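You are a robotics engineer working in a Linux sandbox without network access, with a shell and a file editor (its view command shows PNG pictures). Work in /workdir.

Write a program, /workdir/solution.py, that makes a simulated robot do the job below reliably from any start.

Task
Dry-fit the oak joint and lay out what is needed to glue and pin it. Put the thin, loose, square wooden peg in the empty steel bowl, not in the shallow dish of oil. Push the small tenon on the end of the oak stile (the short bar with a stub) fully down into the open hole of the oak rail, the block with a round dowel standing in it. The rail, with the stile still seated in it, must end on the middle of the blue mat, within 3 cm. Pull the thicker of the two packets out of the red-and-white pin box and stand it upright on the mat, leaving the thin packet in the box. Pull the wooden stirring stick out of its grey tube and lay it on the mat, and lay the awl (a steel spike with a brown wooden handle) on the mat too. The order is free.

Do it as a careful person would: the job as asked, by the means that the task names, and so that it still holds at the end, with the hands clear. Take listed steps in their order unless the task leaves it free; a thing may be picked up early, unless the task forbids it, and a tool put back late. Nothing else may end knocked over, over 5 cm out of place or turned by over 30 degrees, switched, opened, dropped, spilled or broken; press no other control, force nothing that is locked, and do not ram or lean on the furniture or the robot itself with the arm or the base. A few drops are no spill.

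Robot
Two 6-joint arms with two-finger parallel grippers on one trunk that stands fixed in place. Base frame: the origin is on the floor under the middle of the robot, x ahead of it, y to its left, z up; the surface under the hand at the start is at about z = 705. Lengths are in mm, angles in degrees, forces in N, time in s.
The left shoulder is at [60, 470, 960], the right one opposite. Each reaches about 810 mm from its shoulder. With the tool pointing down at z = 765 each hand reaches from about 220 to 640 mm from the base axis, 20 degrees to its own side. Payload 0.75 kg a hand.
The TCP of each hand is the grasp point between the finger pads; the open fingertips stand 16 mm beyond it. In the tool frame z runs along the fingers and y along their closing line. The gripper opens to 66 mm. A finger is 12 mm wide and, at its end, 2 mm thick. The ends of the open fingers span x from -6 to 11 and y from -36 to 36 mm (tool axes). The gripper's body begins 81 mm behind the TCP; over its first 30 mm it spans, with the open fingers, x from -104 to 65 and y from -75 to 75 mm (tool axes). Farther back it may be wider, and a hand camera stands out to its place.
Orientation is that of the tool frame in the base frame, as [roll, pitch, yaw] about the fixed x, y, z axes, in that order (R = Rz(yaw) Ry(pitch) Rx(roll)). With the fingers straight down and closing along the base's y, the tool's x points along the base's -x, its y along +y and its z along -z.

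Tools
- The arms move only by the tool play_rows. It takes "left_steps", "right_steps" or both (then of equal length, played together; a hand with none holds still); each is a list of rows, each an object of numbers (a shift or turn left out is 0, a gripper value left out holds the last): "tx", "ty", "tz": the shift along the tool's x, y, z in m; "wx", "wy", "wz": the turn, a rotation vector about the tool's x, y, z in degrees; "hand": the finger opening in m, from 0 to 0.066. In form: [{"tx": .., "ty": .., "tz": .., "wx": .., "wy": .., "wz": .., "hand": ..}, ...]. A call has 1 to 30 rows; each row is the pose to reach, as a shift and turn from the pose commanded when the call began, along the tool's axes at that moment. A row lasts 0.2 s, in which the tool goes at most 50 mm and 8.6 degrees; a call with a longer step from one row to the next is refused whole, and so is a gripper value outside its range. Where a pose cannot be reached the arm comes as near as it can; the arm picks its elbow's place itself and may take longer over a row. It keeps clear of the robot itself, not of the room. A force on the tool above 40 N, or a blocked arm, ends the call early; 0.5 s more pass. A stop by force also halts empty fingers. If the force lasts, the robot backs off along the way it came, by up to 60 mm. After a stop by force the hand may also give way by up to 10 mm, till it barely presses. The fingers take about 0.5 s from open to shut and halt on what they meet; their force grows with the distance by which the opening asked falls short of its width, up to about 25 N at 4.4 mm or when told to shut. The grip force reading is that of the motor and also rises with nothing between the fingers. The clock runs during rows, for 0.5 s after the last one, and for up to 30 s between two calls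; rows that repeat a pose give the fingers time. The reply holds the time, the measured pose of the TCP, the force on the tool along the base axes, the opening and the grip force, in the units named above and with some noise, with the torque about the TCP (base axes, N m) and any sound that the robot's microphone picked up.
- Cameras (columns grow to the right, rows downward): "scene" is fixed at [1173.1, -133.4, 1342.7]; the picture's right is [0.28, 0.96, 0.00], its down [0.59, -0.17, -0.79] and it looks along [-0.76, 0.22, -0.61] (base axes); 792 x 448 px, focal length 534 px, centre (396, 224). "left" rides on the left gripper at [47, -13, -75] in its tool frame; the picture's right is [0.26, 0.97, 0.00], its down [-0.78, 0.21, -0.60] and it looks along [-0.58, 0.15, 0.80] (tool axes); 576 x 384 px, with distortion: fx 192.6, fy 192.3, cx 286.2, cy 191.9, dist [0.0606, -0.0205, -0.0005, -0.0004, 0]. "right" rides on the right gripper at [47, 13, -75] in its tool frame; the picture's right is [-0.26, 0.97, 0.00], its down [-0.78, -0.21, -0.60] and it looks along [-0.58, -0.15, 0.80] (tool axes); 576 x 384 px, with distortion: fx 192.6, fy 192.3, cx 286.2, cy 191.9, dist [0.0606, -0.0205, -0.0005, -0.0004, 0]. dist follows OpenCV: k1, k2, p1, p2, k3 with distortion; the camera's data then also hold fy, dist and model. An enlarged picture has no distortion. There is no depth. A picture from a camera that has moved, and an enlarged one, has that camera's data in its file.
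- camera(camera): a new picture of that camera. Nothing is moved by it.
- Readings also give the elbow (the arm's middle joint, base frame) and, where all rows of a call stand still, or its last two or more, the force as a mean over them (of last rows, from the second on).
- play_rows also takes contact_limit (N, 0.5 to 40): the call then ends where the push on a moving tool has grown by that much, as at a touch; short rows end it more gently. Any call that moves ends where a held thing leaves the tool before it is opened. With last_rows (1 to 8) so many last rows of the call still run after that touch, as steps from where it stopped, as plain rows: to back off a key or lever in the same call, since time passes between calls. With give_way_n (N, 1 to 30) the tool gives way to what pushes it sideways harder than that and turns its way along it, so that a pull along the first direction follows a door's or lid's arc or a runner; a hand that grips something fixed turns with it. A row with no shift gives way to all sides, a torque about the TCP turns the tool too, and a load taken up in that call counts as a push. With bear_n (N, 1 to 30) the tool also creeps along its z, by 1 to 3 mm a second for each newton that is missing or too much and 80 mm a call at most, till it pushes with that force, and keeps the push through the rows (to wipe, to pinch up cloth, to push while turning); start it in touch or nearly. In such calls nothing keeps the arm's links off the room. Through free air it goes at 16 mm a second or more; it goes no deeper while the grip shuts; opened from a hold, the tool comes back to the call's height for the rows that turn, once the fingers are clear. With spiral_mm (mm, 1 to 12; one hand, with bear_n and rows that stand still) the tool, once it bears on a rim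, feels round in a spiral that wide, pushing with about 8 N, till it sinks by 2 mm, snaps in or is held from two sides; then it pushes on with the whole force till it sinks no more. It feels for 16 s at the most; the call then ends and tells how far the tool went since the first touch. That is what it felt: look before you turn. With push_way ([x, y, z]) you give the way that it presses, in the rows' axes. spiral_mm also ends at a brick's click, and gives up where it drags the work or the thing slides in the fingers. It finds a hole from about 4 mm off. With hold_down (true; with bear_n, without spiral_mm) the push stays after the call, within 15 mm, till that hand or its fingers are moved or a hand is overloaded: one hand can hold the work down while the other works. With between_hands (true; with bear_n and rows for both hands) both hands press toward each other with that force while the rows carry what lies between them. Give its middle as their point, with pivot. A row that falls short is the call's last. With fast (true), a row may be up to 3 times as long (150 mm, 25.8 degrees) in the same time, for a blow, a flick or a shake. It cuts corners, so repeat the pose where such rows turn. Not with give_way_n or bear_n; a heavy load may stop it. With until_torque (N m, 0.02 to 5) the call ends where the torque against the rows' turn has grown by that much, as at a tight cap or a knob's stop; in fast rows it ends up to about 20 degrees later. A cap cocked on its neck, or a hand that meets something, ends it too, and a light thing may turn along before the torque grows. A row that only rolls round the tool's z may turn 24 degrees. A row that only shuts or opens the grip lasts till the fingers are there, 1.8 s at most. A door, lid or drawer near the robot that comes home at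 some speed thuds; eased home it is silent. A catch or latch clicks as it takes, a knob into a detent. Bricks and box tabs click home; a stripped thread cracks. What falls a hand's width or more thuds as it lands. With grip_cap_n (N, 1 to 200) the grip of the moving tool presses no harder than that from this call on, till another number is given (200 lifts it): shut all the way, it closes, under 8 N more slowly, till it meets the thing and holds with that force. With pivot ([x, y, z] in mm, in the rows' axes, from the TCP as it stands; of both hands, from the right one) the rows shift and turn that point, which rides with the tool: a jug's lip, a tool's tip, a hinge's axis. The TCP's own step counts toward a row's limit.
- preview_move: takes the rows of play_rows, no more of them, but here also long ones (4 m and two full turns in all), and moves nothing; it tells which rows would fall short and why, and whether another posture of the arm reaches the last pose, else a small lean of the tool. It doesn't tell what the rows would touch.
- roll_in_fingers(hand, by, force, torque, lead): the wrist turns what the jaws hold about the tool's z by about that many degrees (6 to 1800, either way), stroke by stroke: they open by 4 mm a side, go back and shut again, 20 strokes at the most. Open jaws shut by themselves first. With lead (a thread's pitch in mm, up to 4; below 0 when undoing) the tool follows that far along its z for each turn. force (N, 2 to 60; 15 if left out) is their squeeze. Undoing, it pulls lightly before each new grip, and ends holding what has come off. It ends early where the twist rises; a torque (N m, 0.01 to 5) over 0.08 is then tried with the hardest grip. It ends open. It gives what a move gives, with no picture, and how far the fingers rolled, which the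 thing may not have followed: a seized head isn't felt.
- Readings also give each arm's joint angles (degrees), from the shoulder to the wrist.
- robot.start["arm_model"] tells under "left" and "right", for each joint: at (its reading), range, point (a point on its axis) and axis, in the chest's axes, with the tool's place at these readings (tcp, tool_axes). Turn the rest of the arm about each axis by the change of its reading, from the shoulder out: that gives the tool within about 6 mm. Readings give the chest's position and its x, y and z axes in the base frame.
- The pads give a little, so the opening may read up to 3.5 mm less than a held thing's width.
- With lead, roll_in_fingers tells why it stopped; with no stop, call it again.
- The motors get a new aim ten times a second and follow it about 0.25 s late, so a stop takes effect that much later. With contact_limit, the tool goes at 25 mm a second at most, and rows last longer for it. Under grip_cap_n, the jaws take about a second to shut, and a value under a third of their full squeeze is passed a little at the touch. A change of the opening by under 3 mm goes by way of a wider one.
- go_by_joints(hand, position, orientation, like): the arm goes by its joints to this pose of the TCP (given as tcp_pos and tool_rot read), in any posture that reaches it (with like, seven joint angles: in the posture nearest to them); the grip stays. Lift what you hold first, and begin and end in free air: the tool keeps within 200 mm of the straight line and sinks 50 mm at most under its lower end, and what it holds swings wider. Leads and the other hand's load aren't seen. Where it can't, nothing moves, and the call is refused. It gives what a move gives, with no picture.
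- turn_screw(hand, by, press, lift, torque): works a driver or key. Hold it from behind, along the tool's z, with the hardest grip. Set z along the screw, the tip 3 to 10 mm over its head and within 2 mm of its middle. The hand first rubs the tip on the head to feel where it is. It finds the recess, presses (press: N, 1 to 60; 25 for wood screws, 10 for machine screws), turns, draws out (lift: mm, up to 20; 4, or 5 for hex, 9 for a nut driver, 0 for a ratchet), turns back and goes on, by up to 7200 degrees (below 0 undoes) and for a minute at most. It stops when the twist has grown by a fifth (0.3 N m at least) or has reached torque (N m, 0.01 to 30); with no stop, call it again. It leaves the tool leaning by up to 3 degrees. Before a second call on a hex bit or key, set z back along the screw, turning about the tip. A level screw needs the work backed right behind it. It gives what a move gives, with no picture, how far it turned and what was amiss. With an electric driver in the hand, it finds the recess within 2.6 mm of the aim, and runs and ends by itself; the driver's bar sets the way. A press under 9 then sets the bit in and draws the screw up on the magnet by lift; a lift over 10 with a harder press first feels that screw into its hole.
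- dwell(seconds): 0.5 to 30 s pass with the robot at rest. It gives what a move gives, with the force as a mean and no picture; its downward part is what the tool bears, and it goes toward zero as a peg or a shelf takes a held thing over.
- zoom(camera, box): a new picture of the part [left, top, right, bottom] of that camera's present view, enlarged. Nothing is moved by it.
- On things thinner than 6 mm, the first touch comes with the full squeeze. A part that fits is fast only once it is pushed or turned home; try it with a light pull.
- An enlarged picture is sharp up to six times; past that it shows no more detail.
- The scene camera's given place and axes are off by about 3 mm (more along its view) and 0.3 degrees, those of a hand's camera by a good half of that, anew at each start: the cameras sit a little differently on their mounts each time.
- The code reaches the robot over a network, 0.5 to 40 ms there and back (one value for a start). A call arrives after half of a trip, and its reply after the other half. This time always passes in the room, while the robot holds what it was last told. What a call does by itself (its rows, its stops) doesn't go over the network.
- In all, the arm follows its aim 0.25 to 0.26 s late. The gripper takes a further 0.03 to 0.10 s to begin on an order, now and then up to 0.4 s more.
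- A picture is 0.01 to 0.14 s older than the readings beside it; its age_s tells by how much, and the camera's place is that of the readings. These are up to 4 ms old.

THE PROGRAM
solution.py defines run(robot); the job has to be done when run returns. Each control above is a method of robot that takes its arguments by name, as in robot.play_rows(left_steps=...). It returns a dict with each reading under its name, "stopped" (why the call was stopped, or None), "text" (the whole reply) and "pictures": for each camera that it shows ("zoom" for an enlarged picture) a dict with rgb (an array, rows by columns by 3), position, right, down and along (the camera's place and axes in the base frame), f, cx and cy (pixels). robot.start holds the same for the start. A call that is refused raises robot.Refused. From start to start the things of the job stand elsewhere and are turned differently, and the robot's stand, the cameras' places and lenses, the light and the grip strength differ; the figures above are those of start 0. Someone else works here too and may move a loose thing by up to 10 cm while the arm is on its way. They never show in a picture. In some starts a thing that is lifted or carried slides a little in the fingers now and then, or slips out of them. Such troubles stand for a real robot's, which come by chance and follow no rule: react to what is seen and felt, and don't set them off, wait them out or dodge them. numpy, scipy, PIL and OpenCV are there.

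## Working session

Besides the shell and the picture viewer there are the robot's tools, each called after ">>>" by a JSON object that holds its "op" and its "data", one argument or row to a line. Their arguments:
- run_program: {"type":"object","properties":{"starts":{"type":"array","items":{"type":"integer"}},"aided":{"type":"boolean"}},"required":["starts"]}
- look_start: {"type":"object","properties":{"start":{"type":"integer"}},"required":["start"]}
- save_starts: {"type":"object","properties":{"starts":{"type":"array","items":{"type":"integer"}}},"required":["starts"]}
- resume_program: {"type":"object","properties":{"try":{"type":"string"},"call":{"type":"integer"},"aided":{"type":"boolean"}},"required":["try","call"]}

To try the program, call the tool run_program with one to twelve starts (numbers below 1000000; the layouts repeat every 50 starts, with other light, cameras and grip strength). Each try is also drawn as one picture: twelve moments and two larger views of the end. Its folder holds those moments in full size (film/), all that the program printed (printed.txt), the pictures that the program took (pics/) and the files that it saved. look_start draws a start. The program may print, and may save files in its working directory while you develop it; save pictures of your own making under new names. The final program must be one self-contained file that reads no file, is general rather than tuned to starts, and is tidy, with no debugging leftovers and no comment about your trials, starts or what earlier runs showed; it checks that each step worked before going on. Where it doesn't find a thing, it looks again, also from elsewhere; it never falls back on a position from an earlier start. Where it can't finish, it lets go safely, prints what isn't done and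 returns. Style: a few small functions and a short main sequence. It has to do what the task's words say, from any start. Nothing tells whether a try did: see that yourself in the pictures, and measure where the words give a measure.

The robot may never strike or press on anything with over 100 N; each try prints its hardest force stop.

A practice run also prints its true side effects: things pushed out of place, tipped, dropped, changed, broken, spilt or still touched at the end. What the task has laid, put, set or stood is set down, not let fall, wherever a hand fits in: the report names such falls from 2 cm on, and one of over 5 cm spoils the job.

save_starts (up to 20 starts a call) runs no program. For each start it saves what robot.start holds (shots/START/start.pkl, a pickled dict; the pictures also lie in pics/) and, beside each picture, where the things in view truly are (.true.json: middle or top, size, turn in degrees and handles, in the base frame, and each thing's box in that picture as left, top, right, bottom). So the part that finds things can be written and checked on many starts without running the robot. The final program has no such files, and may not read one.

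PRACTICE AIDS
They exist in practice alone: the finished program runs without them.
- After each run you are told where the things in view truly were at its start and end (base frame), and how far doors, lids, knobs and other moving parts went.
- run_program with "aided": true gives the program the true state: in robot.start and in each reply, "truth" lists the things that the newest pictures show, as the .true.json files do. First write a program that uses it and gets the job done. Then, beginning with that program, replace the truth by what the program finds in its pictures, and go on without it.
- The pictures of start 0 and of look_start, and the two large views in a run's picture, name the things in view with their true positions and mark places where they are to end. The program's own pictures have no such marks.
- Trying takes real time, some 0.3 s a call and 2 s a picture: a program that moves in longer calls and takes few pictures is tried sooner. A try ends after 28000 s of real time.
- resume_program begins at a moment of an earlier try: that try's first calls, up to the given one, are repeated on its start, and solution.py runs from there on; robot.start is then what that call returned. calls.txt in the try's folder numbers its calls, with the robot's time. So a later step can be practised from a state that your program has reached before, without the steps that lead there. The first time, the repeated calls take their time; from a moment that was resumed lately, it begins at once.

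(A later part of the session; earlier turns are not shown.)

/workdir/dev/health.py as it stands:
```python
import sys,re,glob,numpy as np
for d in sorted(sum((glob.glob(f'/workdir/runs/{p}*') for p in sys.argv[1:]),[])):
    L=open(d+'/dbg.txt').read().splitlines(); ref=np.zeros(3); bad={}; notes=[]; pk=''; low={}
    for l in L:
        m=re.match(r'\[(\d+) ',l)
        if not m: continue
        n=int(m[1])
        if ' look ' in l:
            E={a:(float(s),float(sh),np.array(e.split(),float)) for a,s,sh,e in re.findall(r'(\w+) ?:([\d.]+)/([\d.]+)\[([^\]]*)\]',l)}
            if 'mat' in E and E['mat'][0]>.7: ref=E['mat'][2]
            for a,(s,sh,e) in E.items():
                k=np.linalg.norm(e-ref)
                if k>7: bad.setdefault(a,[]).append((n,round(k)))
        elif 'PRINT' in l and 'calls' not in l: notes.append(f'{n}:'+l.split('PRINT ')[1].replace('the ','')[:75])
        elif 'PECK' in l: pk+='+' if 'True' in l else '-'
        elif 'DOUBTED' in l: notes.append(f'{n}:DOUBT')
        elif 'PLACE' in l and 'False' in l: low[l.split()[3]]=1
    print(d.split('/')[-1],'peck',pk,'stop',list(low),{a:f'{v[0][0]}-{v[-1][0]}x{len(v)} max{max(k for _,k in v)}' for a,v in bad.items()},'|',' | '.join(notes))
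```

>>> {"op": "run_program", "data": {
  "starts": [108,60,63,65,68,71,81,83],
  "aided": true
}}

```text
start 108: the program ran to its end; ended at 657 s after 337 calls; force stops 0; side effects: none; picture: runs/024_start108/film.png
truly, at the start (base frame, mm): square oak peg middle [313.0, -164.0, 750.0], turned -86.0 degrees; steel parts dish middle [260.0, 72.0, 728.0], turned -94.0 degrees; tenoned oak stile middle [272.0, -280.0, 720.0], turned -90.0 degrees; rail mortise top [324.0, -175.0, 717.0], turned -90.0 degrees; dowelled oak rail middle [324.0, -135.0, 725.0], turned -90.0 degrees; top side of the mat top [530.0, -210.0, 709.0], turned -90.0 degrees; thick pin packet middle [528.0, 64.0, 752.0], turned -90.0 degrees; stirring stick middle [385.0, 190.0, 808.0], turned -90.0 degrees; marking awl middle [612.0, 282.0, 725.0], turned -168.0 degrees; tight dowel middle [324.0, -95.0, 761.0], slid to 0.0 (shut 0.0, open 20.0); stick holder middle [370.0, 190.0, 760.0], turned -90.0 degrees; non-slip mat middle [530.0, -210.0, 707.0], turned -90.0 degrees; thin pin packet middle [560.0, 25.0, 763.0], turned -90.0 degrees; panel pin box middle [540.0, 50.0, 742.0], turned -90.0 degrees
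truly, at the end (base frame, mm): square oak peg middle [261.0, 72.0, 717.0], turned -135.0 degrees; steel parts dish middle [260.0, 72.0, 728.0], turned -94.0 degrees; tenoned oak stile middle [495.0, -219.0, 781.0], turned -165.0 degrees; rail mortise top [493.0, -218.0, 721.0], turned -165.0 degrees; dowelled oak rail middle [532.0, -208.0, 729.0], turned -165.0 degrees; top side of the mat top [531.0, -210.0, 709.0], turned -90.0 degrees; thick pin packet middle [481.0, -111.0, 752.0], turned -150.0 degrees; stirring stick middle [532.0, -328.0, 712.0], turned -75.0 degrees; marking awl middle [521.0, -283.0, 729.0], turned -74.0 degrees; stick holder middle [370.0, 190.0, 760.0], turned -90.0 degrees
truly, parts that move: tight dowel slides from 0 (shut) to 20 (open) mm: 0 at the start, 0 to 0 on the way, 0 at the end; abrasives drawer slides from 0 (shut) to 380 (open) mm: 0 at the start, 0 to 0 on the way, 0 at the end; sander switch turns from -12 (shut) to 12 (open) degrees: -12 at the start, -12 to -12 on the way, -12 at the end; moisture meter key slides from 0 (shut) to 2 (open) mm: -0 at the start, -0 to -0 on the way, -0 at the end
calls 337 sim 656.6 cpu 359

start 60: the program ran to its end; ended at 2514 s after 720 calls; force stops 0; side effects: loose tenon on the floor; loose tenon was dropped, not set down; picture: runs/024_start60/film.png
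truly, at the start (base frame, mm): square oak peg middle [385.0, -87.0, 750.0], turned -86.0 degrees; steel parts dish middle [485.0, 149.0, 728.0], turned 18.0 degrees; tenoned oak stile middle [372.0, -180.0, 720.0], turned -90.0 degrees; rail mortise top [396.0, -98.0, 717.0], turned -90.0 degrees; dowelled oak rail middle [396.0, -58.0, 725.0], turned -90.0 degrees; top side of the mat top [630.0, -110.0, 709.0], turned -90.0 degrees; thick pin packet middle [628.0, 164.0, 752.0], turned -90.0 degrees; stirring stick middle [485.0, 290.0, 808.0], turned -90.0 degrees; marking awl middle [638.0, 365.0, 725.0], turned -52.0 degrees; tight dowel middle [396.0, -18.0, 761.0], slid to 0.0 (shut 0.0, open 20.0); stick holder middle [470.0, 290.0, 760.0], turned -90.0 degrees; non-slip mat middle [630.0, -110.0, 707.0], turned -90.0 degrees; thin pin packet middle [660.0, 125.0, 763.0], turned -90.0 degrees; panel pin box middle [640.0, 150.0, 742.0], turned -90.0 degrees; abrasives drawer middle [504.0, -213.0, 551.0], slid to 0.0 (shut 0.0, open 380.0)
truly, at the end (base frame, mm): steel parts dish middle [485.0, 149.0, 728.0], turned 18.0 degrees; tenoned oak stile middle [604.0, -137.0, 781.0], turned 135.0 degrees; rail mortise top [603.0, -137.0, 721.0], turned -135.0 degrees; dowelled oak rail middle [631.0, -108.0, 729.0], turned -135.0 degrees; top side of the mat top [630.0, -110.0, 709.0], turned -90.0 degrees; thick pin packet middle [590.0, -2.0, 752.0], turned -120.0 degrees; stirring stick middle [629.0, -245.0, 712.0], turned -90.0 degrees; marking awl middle [634.0, -199.0, 728.0], turned 107.0 degrees; stick holder middle [470.0, 290.0, 760.0], turned -90.0 degrees
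truly, parts that move: tight dowel slides from 0 (shut) to 20 (open) mm: 0 at the start, 0 to 0 on the way, 0 at the end; abrasives drawer slides from 0 (shut) to 380 (open) mm: 0 at the start, 0 to 0 on the way, 0 at the end; sander switch turns from -12 (shut) to 12 (open) degrees: -12 at the start, -12 to -12 on the way, -12 at the end; tapes drawer slides from 0 (shut) to 380 (open) mm: 0 at the start, 0 to 0 on the way, 0 at the end; moisture meter key slides from 0 (shut) to 2 (open) mm: -0 at the start, -0 to -0 on the way, -0 at the end
Traceback (most recent call last):
  File "solution.py", line 1655, in run
    try: _run(_R)
         ~~~~^^^^
  File "solution.py", line 1570, in run
    print(f"Not done: the {name} is not in its place", *worker.setbacks[name][-1:], sep="; ")
    ~~~~~^^^^^^^^^^^^^^^^^^^^^^^^^^^^^^^^^^^^^^^^^^^^^^^^^^^^^^^^^^^^^^^^^^^^^^^^^^^^^^^^^^^^
TypeError: print() got an unexpected keyword argument 'sep'

calls 720 sim 2514.0 cpu 1721

start 63: the program ran to its end; ended at 580 s after 295 calls; force stops 0; side effects: none; picture: runs/024_start63/film.png
truly, at the start (base frame, mm): square oak peg middle [361.0, -142.0, 750.0], turned -86.0 degrees; steel parts dish middle [346.0, 104.0, 728.0], turned 165.0 degrees; tenoned oak stile middle [322.0, -230.0, 720.0], turned -90.0 degrees; rail mortise top [372.0, -153.0, 717.0], turned -90.0 degrees; dowelled oak rail middle [372.0, -113.0, 725.0], turned -90.0 degrees; top side of the mat top [580.0, -160.0, 709.0], turned -90.0 degrees; thick pin packet middle [578.0, 114.0, 752.0], turned -90.0 degrees; stirring stick middle [435.0, 240.0, 808.0], turned -90.0 degrees; marking awl middle [508.0, 180.0, 725.0], turned 86.0 degrees; stick holder middle [420.0, 240.0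, 760.0], turned -90.0 degrees; tight dowel middle [372.0, -73.0, 761.0], slid to 0.0 (shut 0.0, open 20.0); thin pin packet middle [610.0, 75.0, 763.0], turned -90.0 degrees; panel pin box middle [590.0, 100.0, 742.0], turned -90.0 degrees; non-slip mat middle [580.0, -160.0, 707.0], turned -90.0 degrees
truly, at the end (base frame, mm): square oak peg middle [348.0, 103.0, 717.0], turned -23.0 degrees; steel parts dish middle [346.0, 104.0, 728.0], turned 165.0 degrees; tenoned oak stile middle [562.0, -193.0, 781.0], turned 60.0 degrees; rail mortise top [561.0, -194.0, 721.0], turned -120.0 degrees; dowelled oak rail middle [581.0, -159.0, 729.0], turned -120.0 degrees; top side of the mat top [580.0, -160.0, 709.0], turned -90.0 degrees; thick pin packet middle [530.0, -58.0, 752.0], turned -150.0 degrees; stirring stick middle [582.0, -295.0, 712.0], turned -90.0 degrees; marking awl middle [646.0, -208.0, 726.0], turned 7.0 degrees; stick holder middle [421.0, 240.0, 760.0], turned -90.0 degrees
truly, parts that move: tight dowel slides from 0 (shut) to 20 (open) mm: 0 at the start, 0 to 0 on the way, 0 at the end; abrasives drawer slides from 0 (shut) to 380 (open) mm: 0 at the start, 0 to 0 on the way, 0 at the end; tapes drawer slides from 0 (shut) to 380 (open) mm: 0 at the start, 0 to 0 on the way, 0 at the end; sander switch turns from -12 (shut) to 12 (open) degrees: -12 at the start, -12 to -12 on the way, -12 at the end
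calls 295 sim 579.9 cpu 320

start 65: the program ran to its end; ended at 631 s after 326 calls; force stops 0; side effects: none; picture: runs/024_start65/film.png
truly, at the start (base frame, mm): square oak peg middle [218.0, -44.0, 750.0], turned -86.0 degrees; steel parts dish middle [369.0, 165.0, 728.0], turned 85.0 degrees; tenoned oak stile middle [272.0, -180.0, 720.0], turned -90.0 degrees; rail mortise top [229.0, -55.0, 717.0], turned -90.0 degrees; dowelled oak rail middle [229.0, -15.0, 725.0], turned -90.0 degrees; top side of the mat top [530.0, -110.0, 709.0], turned -90.0 degrees; thick pin packet middle [528.0, 164.0, 752.0], turned -90.0 degrees; stirring stick middle [385.0, 290.0, 808.0], turned -90.0 degrees; marking awl middle [657.0, 220.0, 725.0], turned -162.0 degrees; stick holder middle [370.0, 290.0, 760.0], turned -90.0 degrees; tight dowel middle [229.0, 25.0, 761.0], slid to 0.0 (shut 0.0, open 20.0); thin pin packet middle [560.0, 125.0, 763.0], turned -90.0 degrees; panel pin box middle [540.0, 150.0, 742.0], turned -90.0 degrees; non-slip mat middle [530.0, -110.0, 707.0], turned -90.0 degrees
truly, at the end (base frame, mm): square oak peg middle [370.0, 164.0, 717.0], turned -30.0 degrees; steel parts dish middle [369.0, 165.0, 728.0], turned 85.0 degrees; tenoned oak stile middle [529.0, -69.0, 781.0], turned 88.0 degrees; rail mortise top [529.0, -70.0, 721.0], turned 90.0 degrees; dowelled oak rail middle [528.0, -110.0, 729.0], turned 90.0 degrees; top side of the mat top [530.0, -110.0, 709.0], turned -90.0 degrees; thick pin packet middle [491.0, 17.0, 752.0], turned -90.0 degrees; stirring stick middle [531.0, -244.0, 712.0], turned -90.0 degrees; marking awl middle [465.0, -93.0, 729.0], turned -180.0 degrees; stick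 holder middle [371.0, 290.0, 760.0], turned -90.0 degrees
truly, parts that move: tight dowel slides from 0 (shut) to 20 (open) mm: 0 at the start, 0 to 0 on the way, -0 at the end; abrasives drawer slides from 0 (shut) to 380 (open) mm: 0 at the start, 0 to 0 on the way, 0 at the end; sander switch turns from -12 (shut) to 12 (open) degrees: -12 at the start, -12 to -12 on the way, -12 at the end
calls 326 sim 630.4 cpu 329

start 68: the program ran to its end; ended at 598 s after 297 calls; force stops 0; side effects: none; picture: runs/024_start68/film.png
truly, at the start (base frame, mm): square oak peg middle [358.0, -32.0, 750.0], turned -86.0 degrees; steel parts dish middle [451.0, 170.0, 728.0], turned -44.0 degrees; tenoned oak stile middle [372.0, -180.0, 720.0], turned -90.0 degrees; rail mortise top [369.0, -43.0, 717.0], turned -90.0 degrees; dowelled oak rail middle [369.0, -3.0, 725.0], turned -90.0 degrees; top side of the mat top [630.0, -110.0, 709.0], turned -90.0 degrees; thick pin packet middle [628.0, 164.0, 752.0], turned -90.0 degrees; stirring stick middle [485.0, 290.0, 808.0], turned -90.0 degrees; marking awl middle [766.0, 348.0, 725.0], turned 180.0 degrees; stick holder middle [470.0, 290.0, 760.0], turned -90.0 degrees; tight dowel middle [369.0, 37.0, 761.0], slid to 0.0 (shut 0.0, open 20.0); thin pin packet middle [660.0, 125.0, 763.0], turned -90.0 degrees; panel pin box middle [640.0, 150.0, 742.0], turned -90.0 degrees
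truly, at the end (base frame, mm): square oak peg middle [454.0, 167.0, 719.0], turned -121.0 degrees; steel parts dish middle [453.0, 169.0, 728.0], turned -45.0 degrees; tenoned oak stile middle [605.0, -139.0, 781.0], turned 135.0 degrees; rail mortise top [603.0, -139.0, 721.0], turned -135.0 degrees; dowelled oak rail middle [632.0, -110.0, 729.0], turned -135.0 degrees; top side of the mat top [630.0, -110.0, 709.0], turned -90.0 degrees; thick pin packet middle [590.0, -11.0, 752.0], turned -135.0 degrees; stirring stick middle [628.0, -246.0, 712.0], turned -90.0 degrees; marking awl middle [612.0, -210.0, 729.0], turned -90.0 degrees; stick holder middle [471.0, 290.0, 760.0], turned -90.0 degrees
truly, parts that move: tight dowel slides from 0 (shut) to 20 (open) mm: 0 at the start, 0 to 0 on the way, 0 at the end; abrasives drawer slides from 0 (shut) to 380 (open) mm: 0 at the start, 0 to 0 on the way, 0 at the end; marking drawer slides from 0 (shut) to 380 (open) mm: 0 at the start, 0 to 0 on the way, 0 at the end; sander switch turns from -12 (shut) to 12 (open) degrees: -12 at the start, -12 to -12 on the way, -12 at the end; tapes drawer slides from 0 (shut) to 380 (open) mm: 0 at the start, 0 to 0 on the way, 0 at the end; moisture meter key slides from 0 (shut) to 2 (open) mm: -0 at the start, -0 to -0 on the way, -0 at the end
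calls 297 sim 598.3 cpu 322

start 71: the program ran to its end; ended at 2505 s after 728 calls; force stops 0; side effects: loose tenon on the floor; loose tenon was dropped, not set down; picture: runs/024_start71/film.png
truly, at the start (base frame, mm): square oak peg middle [399.0, -88.0, 750.0], turned -86.0 degrees; steel parts dish middle [436.0, 119.0, 728.0], turned 43.0 degrees; tenoned oak stile middle [372.0, -230.0, 720.0], turned -90.0 degrees; rail mortise top [410.0, -99.0, 717.0], turned -90.0 degrees; dowelled oak rail middle [410.0, -59.0, 725.0], turned -90.0 degrees; top side of the mat top [630.0, -160.0, 709.0], turned -90.0 degrees; thick pin packet middle [628.0, 114.0, 752.0], turned -90.0 degrees; stirring stick middle [485.0, 240.0, 808.0], turned -90.0 degrees; marking awl middle [621.0, 301.0, 725.0], turned 29.0 degrees; tight dowel middle [410.0, -19.0, 761.0], slid to 0.0 (shut 0.0, open 20.0); stick holder middle [470.0, 240.0, 760.0], turned -90.0 degrees; panel pin box middle [640.0, 100.0, 742.0], turned -90.0 degrees; thin pin packet middle [660.0, 75.0, 763.0], turned -90.0 degrees; non-slip mat middle [630.0, -160.0, 707.0], turned -90.0 degrees
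truly, at the end (base frame, mm): steel parts dish middle [436.0, 119.0, 728.0], turned 43.0 degrees; tenoned oak stile middle [607.0, -187.0, 781.0], turned 134.0 degrees; rail mortise top [606.0, -187.0, 721.0], turned -136.0 degrees; dowelled oak rail middle [634.0, -159.0, 729.0], turned -136.0 degrees; thick pin packet middle [592.0, -53.0, 752.0], turned -120.0 degrees; stirring stick middle [633.0, -294.0, 712.0], turned -90.0 degrees; marking awl middle [682.0, -214.0, 729.0], turned -30.0 degrees; stick holder middle [471.0, 240.0, 760.0], turned -90.0 degrees
truly, parts that move: tight dowel slides from 0 (shut) to 20 (open) mm: 0 at the start, 0 to 0 on the way, 0 at the end; abrasives drawer slides from 0 (shut) to 380 (open) mm: 0 at the start, 0 to 0 on the way, 0 at the end; moisture meter key slides from 0 (shut) to 2 (open) mm: -0 at the start, -0 to -0 on the way, -0 at the end; tapes drawer slides from 0 (shut) to 380 (open) mm: 0 at the start, 0 to 0 on the way, 0 at the end; sander switch turns from -12 (shut) to 12 (open) degrees: -12 at the start, -12 to -12 on the way, -12 at the end
Traceback (most recent call last):
  File "solution.py", line 1655, in run
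    try: _run(_R)
         ~~~~^^^^
  File "solution.py", line 1570, in run
    print(f"Not done: the {name} is not in its place", *worker.setbacks[name][-1:], sep="; ")
    ~~~~~^^^^^^^^^^^^^^^^^^^^^^^^^^^^^^^^^^^^^^^^^^^^^^^^^^^^^^^^^^^^^^^^^^^^^^^^^^^^^^^^^^^^
TypeError: print() got an unexpected keyword argument 'sep'

calls 728 sim 2505.2 cpu 1716

start 81: the program ran to its end; ended at 668 s after 368 calls; force stops 0; side effects: none; picture: runs/024_start81/film.png
truly, at the start (base frame, mm): square oak peg middle [418.0, -103.0, 750.0], turned -86.0 degrees; steel parts dish middle [333.0, 104.0, 728.0], turned 128.0 degrees; tenoned oak stile middle [322.0, -230.0, 720.0], turned -90.0 degrees; rail mortise top [429.0, -114.0, 717.0], turned -90.0 degrees; dowelled oak rail middle [429.0, -74.0, 725.0], turned -90.0 degrees; top side of the mat top [580.0, -160.0, 709.0], turned -90.0 degrees; thick pin packet middle [578.0, 114.0, 752.0], turned -90.0 degrees; stirring stick middle [435.0, 240.0, 808.0], turned -90.0 degrees; marking awl middle [533.0, 304.0, 725.0], turned -144.0 degrees; stick holder middle [420.0, 240.0, 760.0], turned -90.0 degrees; tight dowel middle [429.0, -34.0, 761.0], slid to 0.0 (shut 0.0, open 20.0); thin pin packet middle [610.0, 75.0, 763.0], turned -90.0 degrees; panel pin box middle [590.0, 100.0, 742.0], turned -90.0 degrees; non-slip mat middle [580.0, -160.0, 707.0], turned -90.0 degrees
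truly, at the end (base frame, mm): square oak peg middle [335.0, 104.0, 717.0], turned -30.0 degrees; steel parts dish middle [333.0, 104.0, 728.0], turned 128.0 degrees; tenoned oak stile middle [543.0, -168.0, 781.0], turned 105.0 degrees; rail mortise top [542.0, -169.0, 721.0], turned -165.0 degrees; dowelled oak rail middle [581.0, -158.0, 729.0], turned -165.0 degrees; thick pin packet middle [551.0, -61.0, 752.0], turned -120.0 degrees; stirring stick middle [582.0, -294.0, 712.0], turned -90.0 degrees; marking awl middle [581.0, -243.0, 728.0], turned 92.0 degrees; stick holder middle [421.0, 240.0, 760.0], turned -90.0 degrees
truly, parts that move: tight dowel slides from 0 (shut) to 20 (open) mm: 0 at the start, 0 to 0 on the way, 0 at the end; abrasives drawer slides from 0 (shut) to 380 (open) mm: 0 at the start, 0 to 0 on the way, 0 at the end; tapes drawer slides from 0 (shut) to 380 (open) mm: 0 at the start, 0 to 0 on the way, 0 at the end; sander switch turns from -12 (shut) to 12 (open) degrees: -12 at the start, -12 to -12 on the way, -12 at the end; moisture meter key slides from 0 (shut) to 2 (open) mm: -0 at the start, -0 to -0 on the way, -0 at the end
calls 368 sim 668.1 cpu 340

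start 83: the program ran to its end; ended at 661 s after 348 calls; force stops 0; side effects: none; picture: runs/024_start83/film.png
truly, at the start (base frame, mm): square oak peg middle [403.0, -129.0, 750.0], turned -86.0 degrees; steel parts dish middle [432.0, 127.0, 728.0], turned -80.0 degrees; tenoned oak stile middle [372.0, -230.0, 720.0], turned -90.0 degrees; rail mortise top [414.0, -140.0, 717.0], turned -90.0 degrees; dowelled oak rail middle [414.0, -100.0, 725.0], turned -90.0 degrees; top side of the mat top [630.0, -160.0, 709.0], turned -90.0 degrees; thick pin packet middle [628.0, 114.0, 752.0], turned -90.0 degrees; stirring stick middle [485.0, 240.0, 808.0], turned -90.0 degrees; marking awl middle [595.0, 385.0, 725.0], turned 67.0 degrees; tight dowel middle [414.0, -60.0, 761.0], slid to 0.0 (shut 0.0, open 20.0); stick holder middle [470.0, 240.0, 760.0], turned -90.0 degrees; thin pin packet middle [660.0, 75.0, 763.0], turned -90.0 degrees; panel pin box middle [640.0, 100.0, 742.0], turned -90.0 degrees; non-slip mat middle [630.0, -160.0, 707.0], turned -90.0 degrees
truly, at the end (base frame, mm): square oak peg middle [433.0, 127.0, 717.0], turned 60.0 degrees; steel parts dish middle [433.0, 126.0, 728.0], turned -80.0 degrees; tenoned oak stile middle [611.0, -193.0, 781.0], turned 150.0 degrees; rail mortise top [610.0, -193.0, 721.0], turned -120.0 degrees; dowelled oak rail middle [630.0, -159.0, 729.0], turned -120.0 degrees; top side of the mat top [628.0, -160.0, 709.0], turned -90.0 degrees; thick pin packet middle [589.0, -53.0, 752.0], turned -121.0 degrees; stirring stick middle [630.0, -293.0, 712.0], turned 89.0 degrees; marking awl middle [681.0, -205.0, 729.0], turned -14.0 degrees; stick holder middle [472.0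, 239.0, 760.0], turned -90.0 degrees
truly, parts that move: tight dowel slides from 0 (shut) to 20 (open) mm: 0 at the start, 0 to 0 on the way, 0 at the end; abrasives drawer slides from 0 (shut) to 380 (open) mm: 0 at the start, 0 to 0 on the way, 0 at the end; tapes drawer slides from 0 (shut) to 380 (open) mm: 0 at the start, 0 to 0 on the way, 0 at the end; sander switch turns from -12 (shut) to 12 (open) degrees: -12 at the start, -12 to -12 on the way, -12 at the end; moisture meter key slides from 0 (shut) to 2 (open) mm: -0 at the start, -0 to -0 on the way, -0 at the end
calls 348 sim 660.6 cpu 339
```

```bash
cd /workdir/dev; python3 health.py 024 | cut -c1-700; head -70 ../runs/024_start60/dbg.txt | cut -c1-260
```

```text
024_start108 peck -+ stop ['stile', 'stick', 'awl'] {'rail': '72-72x2 max9'} | 207:stick has moved 
024_start60 peck + stop ['peg', 'stick', 'awl'] {'peg': '53-53x2 max705'} | 53:peg isn't to be seen  | 84:peg isn't to be seen  | 128:peg isn't to be seen  | 158:peg isn't to be seen  | 206:peg isn't to be seen  | 236:peg isn't to be seen  | 280:peg isn't to be seen  | 310:peg isn't to be seen  | 358:peg isn't to be seen  | 388:peg isn't to be seen  | 432:peg isn't to be seen  | 462:peg isn't to be seen  | 720:Traceback (most recent call last):
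024_start63 peck + stop ['stick', 'awl'] {'awl': '276-279x5 max8'} | 
024_start65 peck -+ stop ['stile', 'stick'] {} | 148:DOUBT
024_start68 peck + stop ['stick', 'awl'] {} | 
024_start71 peck + stop ['peg', 'stick', 'awl'] {'peg': '53-53x2 max705'} | 53:peg isn't to be seen  | 84:peg isn't to be seen  | 128:peg isn't to be seen  | 158:peg isn't to be seen  | 206:peg isn't to be seen  | 236:peg isn't to be seen  | 280:peg isn't to be seen  | 310:peg isn't to be seen  | 358:peg isn't to be seen  | 388:peg isn't to be seen  | 432:peg isn't to be seen  | 462:peg isn't to be seen  | 728:Traceback (most recent call last):
024_start81 peck ---+ stop ['stick', 'awl'] {'rail': '54-54x2 max75', 'stile': '106-112x7 max14'} | 54:rail has moved 
024_start83 peck + stop ['peg', 'stick', 'awl'] {'stile': '120-125x6 max62'} | 120:stile has moved 
[3 5s]     travel left miss [-1.8 -0.3 -0.1] [-0.3 -0.2  0.1] at [ 148.2  249.7 1039.9] lead [-0.  -1.4  0.2 -0.2  0.  -0.4] F [5.9, -11.8, 4.5] 
[5 10s]     travel right miss [-0.8 -1.1  0.8] [ 0.  -0.2 -0.3] at [ 149.2 -251.1 1040.8] lead [ 0.1 -1.2  0.2 -0.  -0.2 -0.5] F [5.6, 12.4, 4.1] 
[10 10s] look 7 scene f1802 0.4s 
[10 10s] look 8 scene f1819 0.4s 
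[10 10s] look 9 scene f1514 0.4s 
[10 10s] look 10 scene f1523 0.4s 
[10 10s]   best mat 0.93 [ 634.3 -111.4  707. ] 90 2.4s [ 4.3 -1.4  0. ]
[10 10s]   best rail 0.80 [397.7 -59.2 725. ] 90 3.8s [ 1.7 -1.2  0. ]
[10 10s]   best stile 0.26 [399.1 -99.5 781.8] -81 1.0s [27.1 80.5 61.8]
[10 10s]   best stile 0.69 [ 374.1 -181.3  720. ] -0 2.6s [ 2.1 -1.3  0. ]
[10 10s]   best bowl 0.89 [488.4 148.  728. ] 1 0.9s [ 3.4 -1.   0. ]
[10 10s]   best box 0.71 [642.6 148.6 742.5] -0 4.7s [ 2.6 -1.4  0.5]
[10 10s]   best thin packet 0.76 [663.4 123.6 763. ] 0 1.2s [ 3.4 -1.4 -0. ]
[10 10s]   best packet 0.72 [631.6 163.  752. ] 0 1.1s [ 3.6 -1.   0. ]
[10 10s]   best tube 0.75 [472.8 289.2 760. ] 3 1.3s [ 2.8 -0.8  0. ]
[10 10s]   best stick 0.69 [486.6 288.7 808. ] -176 1.2s [ 1.6 -1.3  0. ]
[10 10s]   best awl 0.54 [640.9 365.3 720.1] 38 2.5s [ 2.9  0.3 -0.9]
[10 10s]   best peg 0.78 [386.9 -87.9 750.1] -176 1.8s [ 1.9 -0.9  0.1]
[10 10s]   best peg 0.03 [502.  172.3 717.9] 35 0.8s [117.  259.3 -32.1]
[11 43s]     travel right miss [ 0.6  0.7 -0.3] [-0.1 -0.1  0.3] at [ 290.6 -149.3 1019.7] lead [-0.1 -0.3 -0.5  0.1 -0.5  0.4] F [-9.4, -13.0, -4.0] 
[13 43s]   ALIGN right [  0.6  10.3 -19.7   2.    1.7   0.6]   0.41->0.85 0.7s
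[13 43s] look 12 right f193 2.6s mat:0.95/0.76[ 2.8 -1.1 -0. ] rail:0.75/0.64[ 2.  -0.9  0. ] stile:0.71/1.00[ 2.5 -1.2 -0. ]
[13 43s] look 13 right f395 2.6s mat:0.79/0.23[ 2.8 -1.1 -0. ] rail:0.85/0.69[ 2.  -0.9  0. ] stile:0.81/1.00[ 2.5 -1.2 -0. ] peg:0.88/1.00[ 2.  -0.7  0. ]
[13 43s]   best awl 0.54 [641.2 365.6 720.1] 37 3.8s [ 3.2  0.6 -0.9]
[14 57s]     travel right miss [ 0.  -0.5 -1.2] [-0.1 -0.  -0.5] at [ 150.  -250.5 1038.8] lead [ 0.2 -1.3 -0.1 -0.1  0.4 -0.6] F [6.7, 12.4, 5.1] 
[16 61s]     travel left miss [-1.3  1.5 -0.3] [ 0.2  0.  -0.1] at [ 378.7  171.5 1029.7] lead [-0.2  0.2 -1.4  0.   0.2  0.2] F [-15.5, 13.4, -8.1] 
[18 61s]   ALIGN left [ 1.   5.  -2.9 -0.5 -0.1  0.4]   0.45->0.64 1.0s
[18 61s] look 17 left f193 2.9s mat:0.00/0.21[ 2.7 -1.  -0. ] rail:0.71/0.84[ 2.2 -0.8  0.1] stile:0.43/0.44[ 2.4 -1.  -0. ] bowl:0.82/1.00[ 3.1 -0.7 -0.2] box:0.73/0.52[ 2.7 -0.9  0.5] thin :0.66/0.55[ 2.8 -0.7  0. ] packe:0.73/0.55[ 2.8 -0.7  0.1] tube:0.80/
[18 61s] look 18 left f395 2.9s rail:0.78/0.50[ 2.2 -0.8  0.1] bowl:0.86/1.00[ 3.1 -0.7 -0.2] box:0.83/0.44[ 2.7 -0.9  0.5] tube:0.84/0.88[ 2.9 -0.3  0.1] stick:0.57/0.36[ 2.3 -0.5  0.2]
[18 61s]   best awl 0.56 [641.2 365.  720.1] 37 5.2s [ 3.2 -0.  -0.9]
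[18 61s] GRIP peg right w 10 grace 0 [388.9 -87.5 766.4] lean 7 toward 3 x -176 q [51.9 42.5 84.5 -9.4 49.4 53.4] site [-1.9  0.  16.3] 0.6s
[19 79s]     travel left miss [-0.7  0.6 -0.1] [-0.   0.2  0.1] at [ 149.3  250.6 1039.9] lead [ 0.1 -1.  -0.   0.1 -0.2 -0.3] F [6.7, -11.4, 6.9] 
[21 83s]     travel right miss [1.2 0.8 0.8] [-0.  -0.  -0.1] at [383.1 -87.  821.7] lead [-0.1 -0.4  0.7 -0.1 -0.7  0.1] F [2.4, 3.2, 4.9] 
[24 83s] look 22 right f193 3.5s mat:0.98/0.55[ 2.7 -1.  -0. ] rail:0.79/0.72[ 2.2 -0.8  0.2] stile:0.74/0.94[ 2.5 -1.2 -0. ] peg:0.84/1.00[ 2.1 -0.4  0.1]
[24 83s] look 23 scene f3676 3.5s rail:0.82/0.97[ 2.2 -0.8  0.2] stile:0.75/1.00[ 2.5 -1.2 -0. ] peg:0.81/1.00[ 2.1 -0.4  0.1]
[24 83s] look 24 right f396 3.5s rail:0.76/0.63[ 2.2 -0.8  0.2] stile:0.69/0.79[ 2.5 -1.2 -0. ] peg:0.91/1.00[ 2.1 -0.4  0.1]
[25 89s]     slide right miss [-1.8 -2.5 -2.8] [-0.3 -0.4  0.3] at [383.5 -89.8 791.3] lead [-0.1 -0.4 -0.2 -0.4 -0.5  0.5] F [-7.6, -8.7, 4.6] 
[27 89s] look 26 scene f3676 2.5s rail:0.80/0.93[ 2.2 -0.7  0.2] stile:0.75/0.92[ 2.4 -1.1 -0. ] peg:0.83/0.67[ 2.  -0.3  0.1]
[27 89s] look 27 right f395 2.5s rail:0.75/0.54[ 2.2 -0.7  0.2] stile:0.60/0.52[ 2.4 -1.1 -0. ] peg:0.83/1.00[ 2.  -0.3  0.1]
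[31 96s]     settle right miss [ 0.8 -1.9 -0.3] [ 0.1 -0.1  0.2] at [386.1 -89.  793.9] lead [-0.1 -0.7 -1.2  0.   0.5  0. ] F [-10.0, -11.6, -0.6] 
[32 98s]     slide right miss [3.3 1.5 2.3] [ 0.3  0.3 -0.3] at [392.2 -85.5 768.7] lead [ 0.  -0.3 -0.6 -0.2 -0.5  0.1] F [-11.4, -12.9, 5.3] 
[33 98s]     settle right miss [ 0.1 -0.6 -1.6] [ 0.1  0.1 -0.1] at [389.  -87.6 764.8] lead [ 0.2 -0.7 -0.1 -0.1  0.  -0.2] F [4.9, 5.5, 2.6] 
[34 100s]     fingers 0 -> 8.6
[35 101s]     slide right miss [-0.4  2.2  2.3] [0.4 0.2 0.3] at [388.4 -85.6 816.8] lead [ 0.1 -2.8 -0.8 -0.1  0.3  0.2] F [-1.3, -0.8, -9.1] 
[37 101s] look 36 scene f3693 2.3s rail:0.81/0.79[ 2.2 -0.6  0.2] stile:0.74/0.90[ 2.4 -1.  -0. ] peg:0.44/0.38[ 2.4 -0.3  0.2]
[37 101s] look 37 right f362 2.3s rail:0.75/0.66[ 2.2 -0.6  0.2] stile:0.68/0.75[ 2.4 -1.  -0. ] peg:0.71/0.43[ 2.4 -0.3  0.2]
[37 101s]   track peg 0.61/0.80 [387.4 -86.3 803.2] [ 2.4 -0.3  0.2] inhand [ -1.6  -0.1  13.9 179.4  -0.5 -12. ] 0.2s
[37 101s] PLACE peg False 1 [290.  30. 710.] -90 hand [289.9  31.6 723.9] lean 8 toward 91 x -90 0.2s
[39 111s]     travel right miss [-1.5 -1.1  2.4] [-0.   0.2 -0.1] at [288.4  30.6 781.3] lead [ 0.1  0.1 -0.4  0.  -0.2 -0.2] F [3.4, 4.7, 5.1] 
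[41 111s] look 40 scene f3676 2.0s rail:0.59/0.24[ 2.2 -0.7  0.2] peg:0.72/0.28[1.3 0.3 0.2]
[41 111s] look 41 right f360 2.0s rail:0.82/0.18[ 2.2 -0.7  0.2] peg:0.51/0.42[1.3 0.3 0.2]
[41 111s]   track peg 0.60/0.72 [288.3  29.3 767.2] [1.3 0.3 0.2] inhand [ -1.6   0.1  14.6 179.2  -0.3 -11.8] 0.2s
[44 111s] look 42 right f193 3.1s rail:0.87/0.38[ 2.2 -0.8  0.2] bowl:0.67/0.16[ 3.2 -0.5 -0.3] box:0.82/0.19[ 2.8 -0.7  0.4] peg:0.60/0.41[ 1.8 -0.2  0.2]
[44 111s] look 43 scene f3676 3.1s rail:0.60/0.24[ 2.2 -0.8  0.2] peg:0.72/0.29[ 1.8 -0.2  0.2]
[44 111s] look 44 right f360 3.1s rail:0.84/0.18[ 2.2 -0.8  0.2] peg:0.51/0.43[ 1.8 -0.2  0.2]
[45 120s]     slide right miss [-1.2 -1.2 -1.4] [ 0.2 -0.3 -0.3] at [288.9  30.3 737.8] lead [-0.2 -0.2 -0.9  0.1 -0.5 -0.4] F [-8.9, -18.8, 6.6] 
[47 120s] look 46 scene f3676 2.1s rail:0.74/0.47[ 2.3 -0.7  0.2] peg:0.64/0.17[ 1.7 -0.7  0.4]
[47 120s] look 47 right f362 2.1s peg:0.44/0.42[ 1.7 -0.7  0.4]
[47 120s]   track peg 0.50/0.62 [288.7  28.3 723.4] [ 1.7 -0.7  0.4] inhand [ -1.7   0.1  14.8 179.1  -0.2 -11.5] 0.2s
[48 125s]     slide right miss [1.8 0.3 0.3] [-0.2  0.2  0.2] at [291.9  32.  724.1] lead [ 0.1 -0.1 -1.1 -0.  -0.2 -0.1] F [-8.5, -18.9, 7.8] 
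[49 127s]     fingers 26 -> 25.9
[50 129s]     slide right miss [1.1 0.1 2.3] [-0.3  0.4  0. ] at [293.3  25.  781.1] lead [-0.1 -2.8 -0.3 -0.   0.7  0.1] F [9.5, 20.3, -7.4] 
[51 131s]     fingers 66 -> 65.7
[53 131s] look 52 scene f3676 1.9s rail:0.76/0.49[ 2.2 -0.7  0.2] peg:0.00/0.90[  1.  -1. 705.]
[53 131s] look 53 right f396 1.9s peg:0.21/1.00[  1.  -1. 705.]
[53 131s]   best peg 0.30 [294.   45.4 710. ] -92 0.6s [  5.   14.4 705. ]
[53 131s]   track peg 0.09/1.90 [290.  30. 710.] [  1.  -1. 705.]  0.8s
[53 131s]   best peg 0.35 [405.6 -12.5 750.1] 86 0.8s [116.6 -43.5 745.1]
[53 131s]   best peg 0.00 [497.2 151.7 716.7] 71 0.4s [208.2 120.7 711.7]
[53 131s]   best peg 0.29 [293.8  44.7 710. ] 88 0.5s [  4.8  13.7 705. ]
```

```bash
cd /workdir/dev; grep -n -A45 "GRIP peg" ../runs/024_start71/dbg.txt | head -70 | cut -c1-260
```

```text
31:[18 62s] GRIP peg right w 10 grace 0 [398.4 -88.  766.4] lean 7 toward 4 x -176 q [51.3 43.6 82.4 -9.8 48.6 48.2] site [-1.9  0.  16.3] 0.7s
32-[19 80s]     travel left miss [-0.   1.2 -1.3] [0.2 0.3 0.1] at [ 150.   251.2 1038.7] lead [ 0.2 -1.  -0.3  0.   0.1 -0.2] F [4.7, -9.0, 5.5] 
33-[21 85s]     travel right miss [-0.2 -0.4 -0.9] [-0.1 -0.  -0.1] at [391.1 -89.  820. ] lead [-0.2 -0.3  0.1 -0.1 -0.3  0.1] F [3.0, 4.3, 5.4] 
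34-[24 85s] look 22 right f193 3.5s mat:0.98/0.60[-1.3 -0.3  0.1] rail:0.88/0.70[-2.1 -0.4  0.2] stile:0.74/0.96[-2.  -0.8 -0.1] bowl:0.60/0.22[-2.3 -0.2 -0.3] peg:0.83/1.00[-2.2 -0.1  0.1]
35-[24 85s] look 23 scene f3676 3.5s rail:0.85/0.98[-2.1 -0.4  0.2] stile:0.81/0.73[-2.  -0.8 -0.1] peg:0.79/1.00[-2.2 -0.1  0.1]
36-[24 85s] look 24 right f396 3.5s mat:0.90/0.24[-1.3 -0.3  0.1] rail:0.84/0.63[-2.1 -0.4  0.2] stile:0.60/0.40[-2.  -0.8 -0.1] peg:0.92/1.00[-2.2 -0.1  0.1]
37-[25 91s]     slide right miss [ 2.1 -0.4 -0.1] [-0.  -0.  -0.1] at [397.2 -88.7 794.1] lead [ 0.1 -0.5 -0.5 -0.2 -0.5  0.3] F [-10.5, -12.5, 4.5] 
38-[27 91s] look 26 scene f3676 2.4s rail:0.84/0.98[-2.2 -0.3  0.3] stile:0.80/0.73[-2.1 -0.6 -0.1] peg:0.76/1.00[-2.3  0.1  0.2]
39-[27 91s] look 27 right f396 2.4s rail:0.85/0.55[-2.2 -0.3  0.3] stile:0.34/0.17[-2.1 -0.6 -0.1] peg:0.85/1.00[-2.3  0.1  0.2]
40-[31 98s]     settle right miss [0.3 1.  0.3] [ 0.  -0.1 -0.1] at [395.3 -86.9 794.5] lead [-0.2 -2.6 -0.5 -0.  -0.6  0.1] F [-2.1, -2.2, -6.4] 
41-[32 100s]     slide right miss [0.9 1.6 0. ] [ 0.2  0.2 -0. ] at [399.5 -86.1 766.5] lead [-0.2 -0.5 -0.6 -0.1 -0.4  0.1] F [-6.9, -7.7, 4.4] 
42-[33 100s]     settle right miss [ 0.7  0.2 -0.9] [ 0.1  0.3 -0.2] at [399.4 -87.6 765.6] lead [-0.2 -1.7  0.1  0.3  0.4 -0.5] F [9.9, 11.2, -2.5] 
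43-[34 102s]     fingers 0 -> 8.8
44-[35 103s]     slide right miss [2.6 2.3 4.2] [ 0.5  0.3 -0.1] at [401.3 -86.6 819.7] lead [-0.  -2.9 -0.2 -0.2  0.  -0.1] F [-1.5, -2.3, -7.9] 
45-[37 103s] look 36 scene f3676 2.2s rail:0.81/0.73[-2.2  0.2  0.3] stile:0.86/0.40[-2.  -0.6 -0.1] peg:0.79/0.50[-1.1 -0.3 -0.7]
46-[37 103s] look 37 right f362 2.2s rail:0.79/0.64[-2.2  0.2  0.3] stile:0.61/0.50[-2.  -0.6 -0.1] peg:0.71/0.43[-1.1 -0.3 -0.7]
47-[37 103s] PLACE peg False 1 [290.   0. 710.] -90 hand [289.7   2.5 723.7] lean 7 toward 89 x -90 0.2s
48-[39 113s]     travel right miss [-1.2 -0.1  1.1] [-0.1 -0.1  0.1] at [288.6   2.4 779.9] lead [ 0.1 -0.4  0.3  0.1 -0.6 -0.2] F [2.5, 5.4, 4.6] 
49-[41 113s] look 40 scene f3693 2.2s rail:0.72/0.34[-2.4  0.5  0.3] bowl:0.62/0.19[-2.2  0.3 -0.4] peg:0.41/0.76[-3.7  0.6  2.2]
50-[41 113s] look 41 right f357 2.2s rail:0.91/0.26[-2.4  0.5  0.3] peg:0.55/0.43[-3.7  0.6  2.2]
51-[44 113s] look 42 right f193 2.9s rail:0.87/0.55[-2.   0.7  0.3] box:0.51/0.21[-1.8  0.2  0.5] peg:0.66/0.42[-2.7  1.2  1.1]
52-[44 113s] look 43 scene f3676 2.9s rail:0.72/0.31[-2.   0.7  0.3] bowl:0.59/0.18[-2.2  0.3 -0.4] peg:0.63/0.74[-2.7  1.2  1.1]
53-[44 113s] look 44 right f355 2.9s rail:0.91/0.26[-2.   0.7  0.3] peg:0.47/0.43[-2.7  1.2  1.1]
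54-[44 113s]   track peg 0.62/1.64 [287.3  -0.8 765.1] [-2.7  1.2  1.1] inhand [ -2.1  -0.2  14.4 179.6  -0.2 -11.8] 0.3s
55-[45 122s]     slide right miss [-0.1 -3.7 -1.4] [ 0.  -0.3  0. ] at [289.7  -1.5 736.9] lead [-0.  -0.1 -0.9  0.2 -0.2 -0.1] F [-6.0, -10.9, 5.2] 
56-[47 122s] look 46 scene f3676 2.1s rail:0.85/0.75[-2.2  0.6  0.3] bowl:0.78/0.43[-2.   0.3 -0.4] peg:0.73/0.71[-3.5  0.1  0.4]
57-[47 122s] look 47 right f357 2.1s peg:0.58/0.43[-3.5  0.1  0.4]
58-[48 126s]     slide right miss [0.9 2.1 2.1] [-0.2  0.4  0.2] at [290.7   4.4 724.9] lead [ 0.1 -0.1 -0.7  0.3 -0.2 -0.1] F [-4.5, -9.0, 8.0] 
59-[49 128s]     fingers 26 -> 25.2
60-[50 129s]     slide right miss [1.8 1.3 3.8] [-0.2  0.3  0.2] at [289.4  -0.9 783.1] lead [-0.1 -2.8  0.4 -0.2 -0.   0.3] F [7.9, 17.7, -7.5] 
61-[51 131s]     fingers 66 -> 65.7
62-[53 131s] look 52 scene f3693 2.0s rail:0.86/0.79[-2.2  0.4  0.3] bowl:0.74/0.49[-1.9  0.1 -0.4] peg:0.00/0.85[ -4.4  -1.9 705. ]
63-[53 131s] look 53 right f396 2.0s peg:0.70/1.00[ -4.4  -1.9 705. ]
64-[53 131s]   best peg 0.32 [289.6 -13.1 710. ] -89 0.6s [ -4.4 -16.1 705. ]
65-[53 131s]   track peg 0.34/1.86 [289.6   1.1 710. ] [ -4.4  -1.9 705. ]  0.8s
66-[53 131s]   best peg 0.38 [ 440.  -128.9  750.3] -179 0.8s [ 146.  -131.9  745.3]
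67-[53 131s]   best peg 0.15 [414.5 115.7 718.3] 54 0.4s [120.5 112.7 713.3]
68-[53 131s]   best peg 0.29 [289.5   5.  710. ] 90 0.4s [ -4.5   2.  705. ]
69-[53 131s] PRINT the peg isn't to be seen 
70-[54 138s]     slide right miss [ 1.1 -0.2  2.7] [-0.4  0.2 -0.1] at [290.8  -8.4 825.4] lead [-0.2 -2.6  0.   0.2  0.3 -0.1] F [7.8, 17.5, -6.4] 
71-[55 142s]     travel right miss [ 1.  -1.7  0.3] [-0.2 -0.1  0.1] at [ 151.  -251.7 1040.3] lead [ 0.4 -1.1  0.1 -0.  -0.   0.4] F [5.9, 10.9, 3.7] 
72-[60 142s] look 57 scene f1875 4.3s mat:0.93/0.30[-1.7 -0.2  0.1] rail:0.88/1.00[-2.3  0.4  0.3] stile:0.81/1.00[-2.1 -0.2 -0.1] bowl:0.73/0.42[-1.8  0.2 -0.4] box:0.72/0.21
73-[60 142s] look 58 scene f1969 4.3s rail:0.82/0.54[-2.3  0.4  0.3] bowl:0.76/0.97[-1.8  0.2 -0.4] box:0.68/0.20 thin :0.66/0.37 packe:0.90/0.27[-1.9  0.3  0. ] tube:0.84/0.93[-2.2  0.7  0.1] stick:0.75/0.49[-3.4  0.6 -0.1] awl:0.59/0.37[-2.2  1.3 -0.9]
74-[60 142s] look 59 scene f1421 4.3s mat:0.97/1.00[-1.7 -0.2  0.1] rail:0.89/0.96[-2.3  0.4  0.3] stile:0.81/1.00[-2.1 -0.2 -0.1] bowl:0.80/0.89[-1.8  0.2 -0.4] box:0.69/0.67 thin :0.63/0.55 packe:0.82/0.35[-1.9  0.3  0. ]
75-[60 142s] look 60 scene f1515 4.3s mat:0.95/0.35[-1.7 -0.2  0.1] rail:0.81/0.52[-2.3  0.4  0.3] bowl:0.81/0.96[-1.8  0.2 -0.4] box:0.72/0.79 thin :0.63/0.54 packe:0.82/0.36[-1.9  0.3  0. ] tube:0.82/0.93[-2.2  0.7  0.1] awl:0.64/1.00[-2.2  1.3 -0.9]
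76-[60 142s]   best peg 0.29 [387.7 -15.5 750.3] 171 1.6s [ 93.7 -18.5 745.3]
```

```bash
cd /workdir/dev; ls ../runs/024_start60/ | head -30; ls ../runs/024_start60/pics | head -20; cat sh.py; cat top.py
```

```text
calls.txt
dbg.txt
film
film.png
log.pkl
o007_scene.jpg
o008_scene.jpg
o009_scene.jpg
o010_scene.jpg
o012_right.jpg
o013_right.jpg
o017_left.jpg
o018_left.jpg
o022_right.jpg
o023_scene.jpg
o024_right.jpg
o026_scene.jpg
o027_right.jpg
o036_scene.jpg
o037_right.jpg
o040_scene.jpg
o041_right.jpg
o042_right.jpg
o043_scene.jpg
o044_right.jpg
o046_scene.jpg
o047_right.jpg
o052_scene.jpg
o053_right.jpg
o057_scene.jpg
000_left.json
000_left.png
000_right.json
000_right.png
000_scene.json
000_scene.png
009_zoom.json
009_zoom.png
010_zoom.json
010_zoom.png
011_zoom.json
011_zoom.png
012_zoom.json
012_zoom.png
015_right.json
015_right.png
016_zoom.json
016_zoom.png
021_left.json
021_left.png
import sys,glob
from tools import *
run=sys.argv[1]; ims=[]
for n in sys.argv[3:]:
    f=glob.glob(f'/workdir/runs/{run}/o{int(n):03d}_*.jpg')[0]; im=cv2.imread(f)[...,::-1]; im=cv2.resize(im,(int(im.shape[1]*384/im.shape[0]),384),interpolation=cv2.INTER_AREA)[:,:680].copy(); cv2.putText(im,n,(5,18),0,.6,(255,0,0),2); ims.append(im)
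sheet(ims,int(sys.argv[2]))
from tools import *
def top(w,extra=(),k=1.3):
    m=w.pose('mat')[:2,3]; im=np.full((int(330*k),int(440*k),3),235,np.uint8)
    f=lambda P:np.int32(np.c_[220-(P[:,1]-m[1]),165-(P[:,0]-m[0])]*k)
    for sh,T in w.bodies():
        cv2.polylines(im,[cv2.convexHull(f(apply(T,sh.corners)))],True,(0,0,0))
    for P,c in extra: cv2.polylines(im,[cv2.convexHull(f(P))],True,c)
    return im
```

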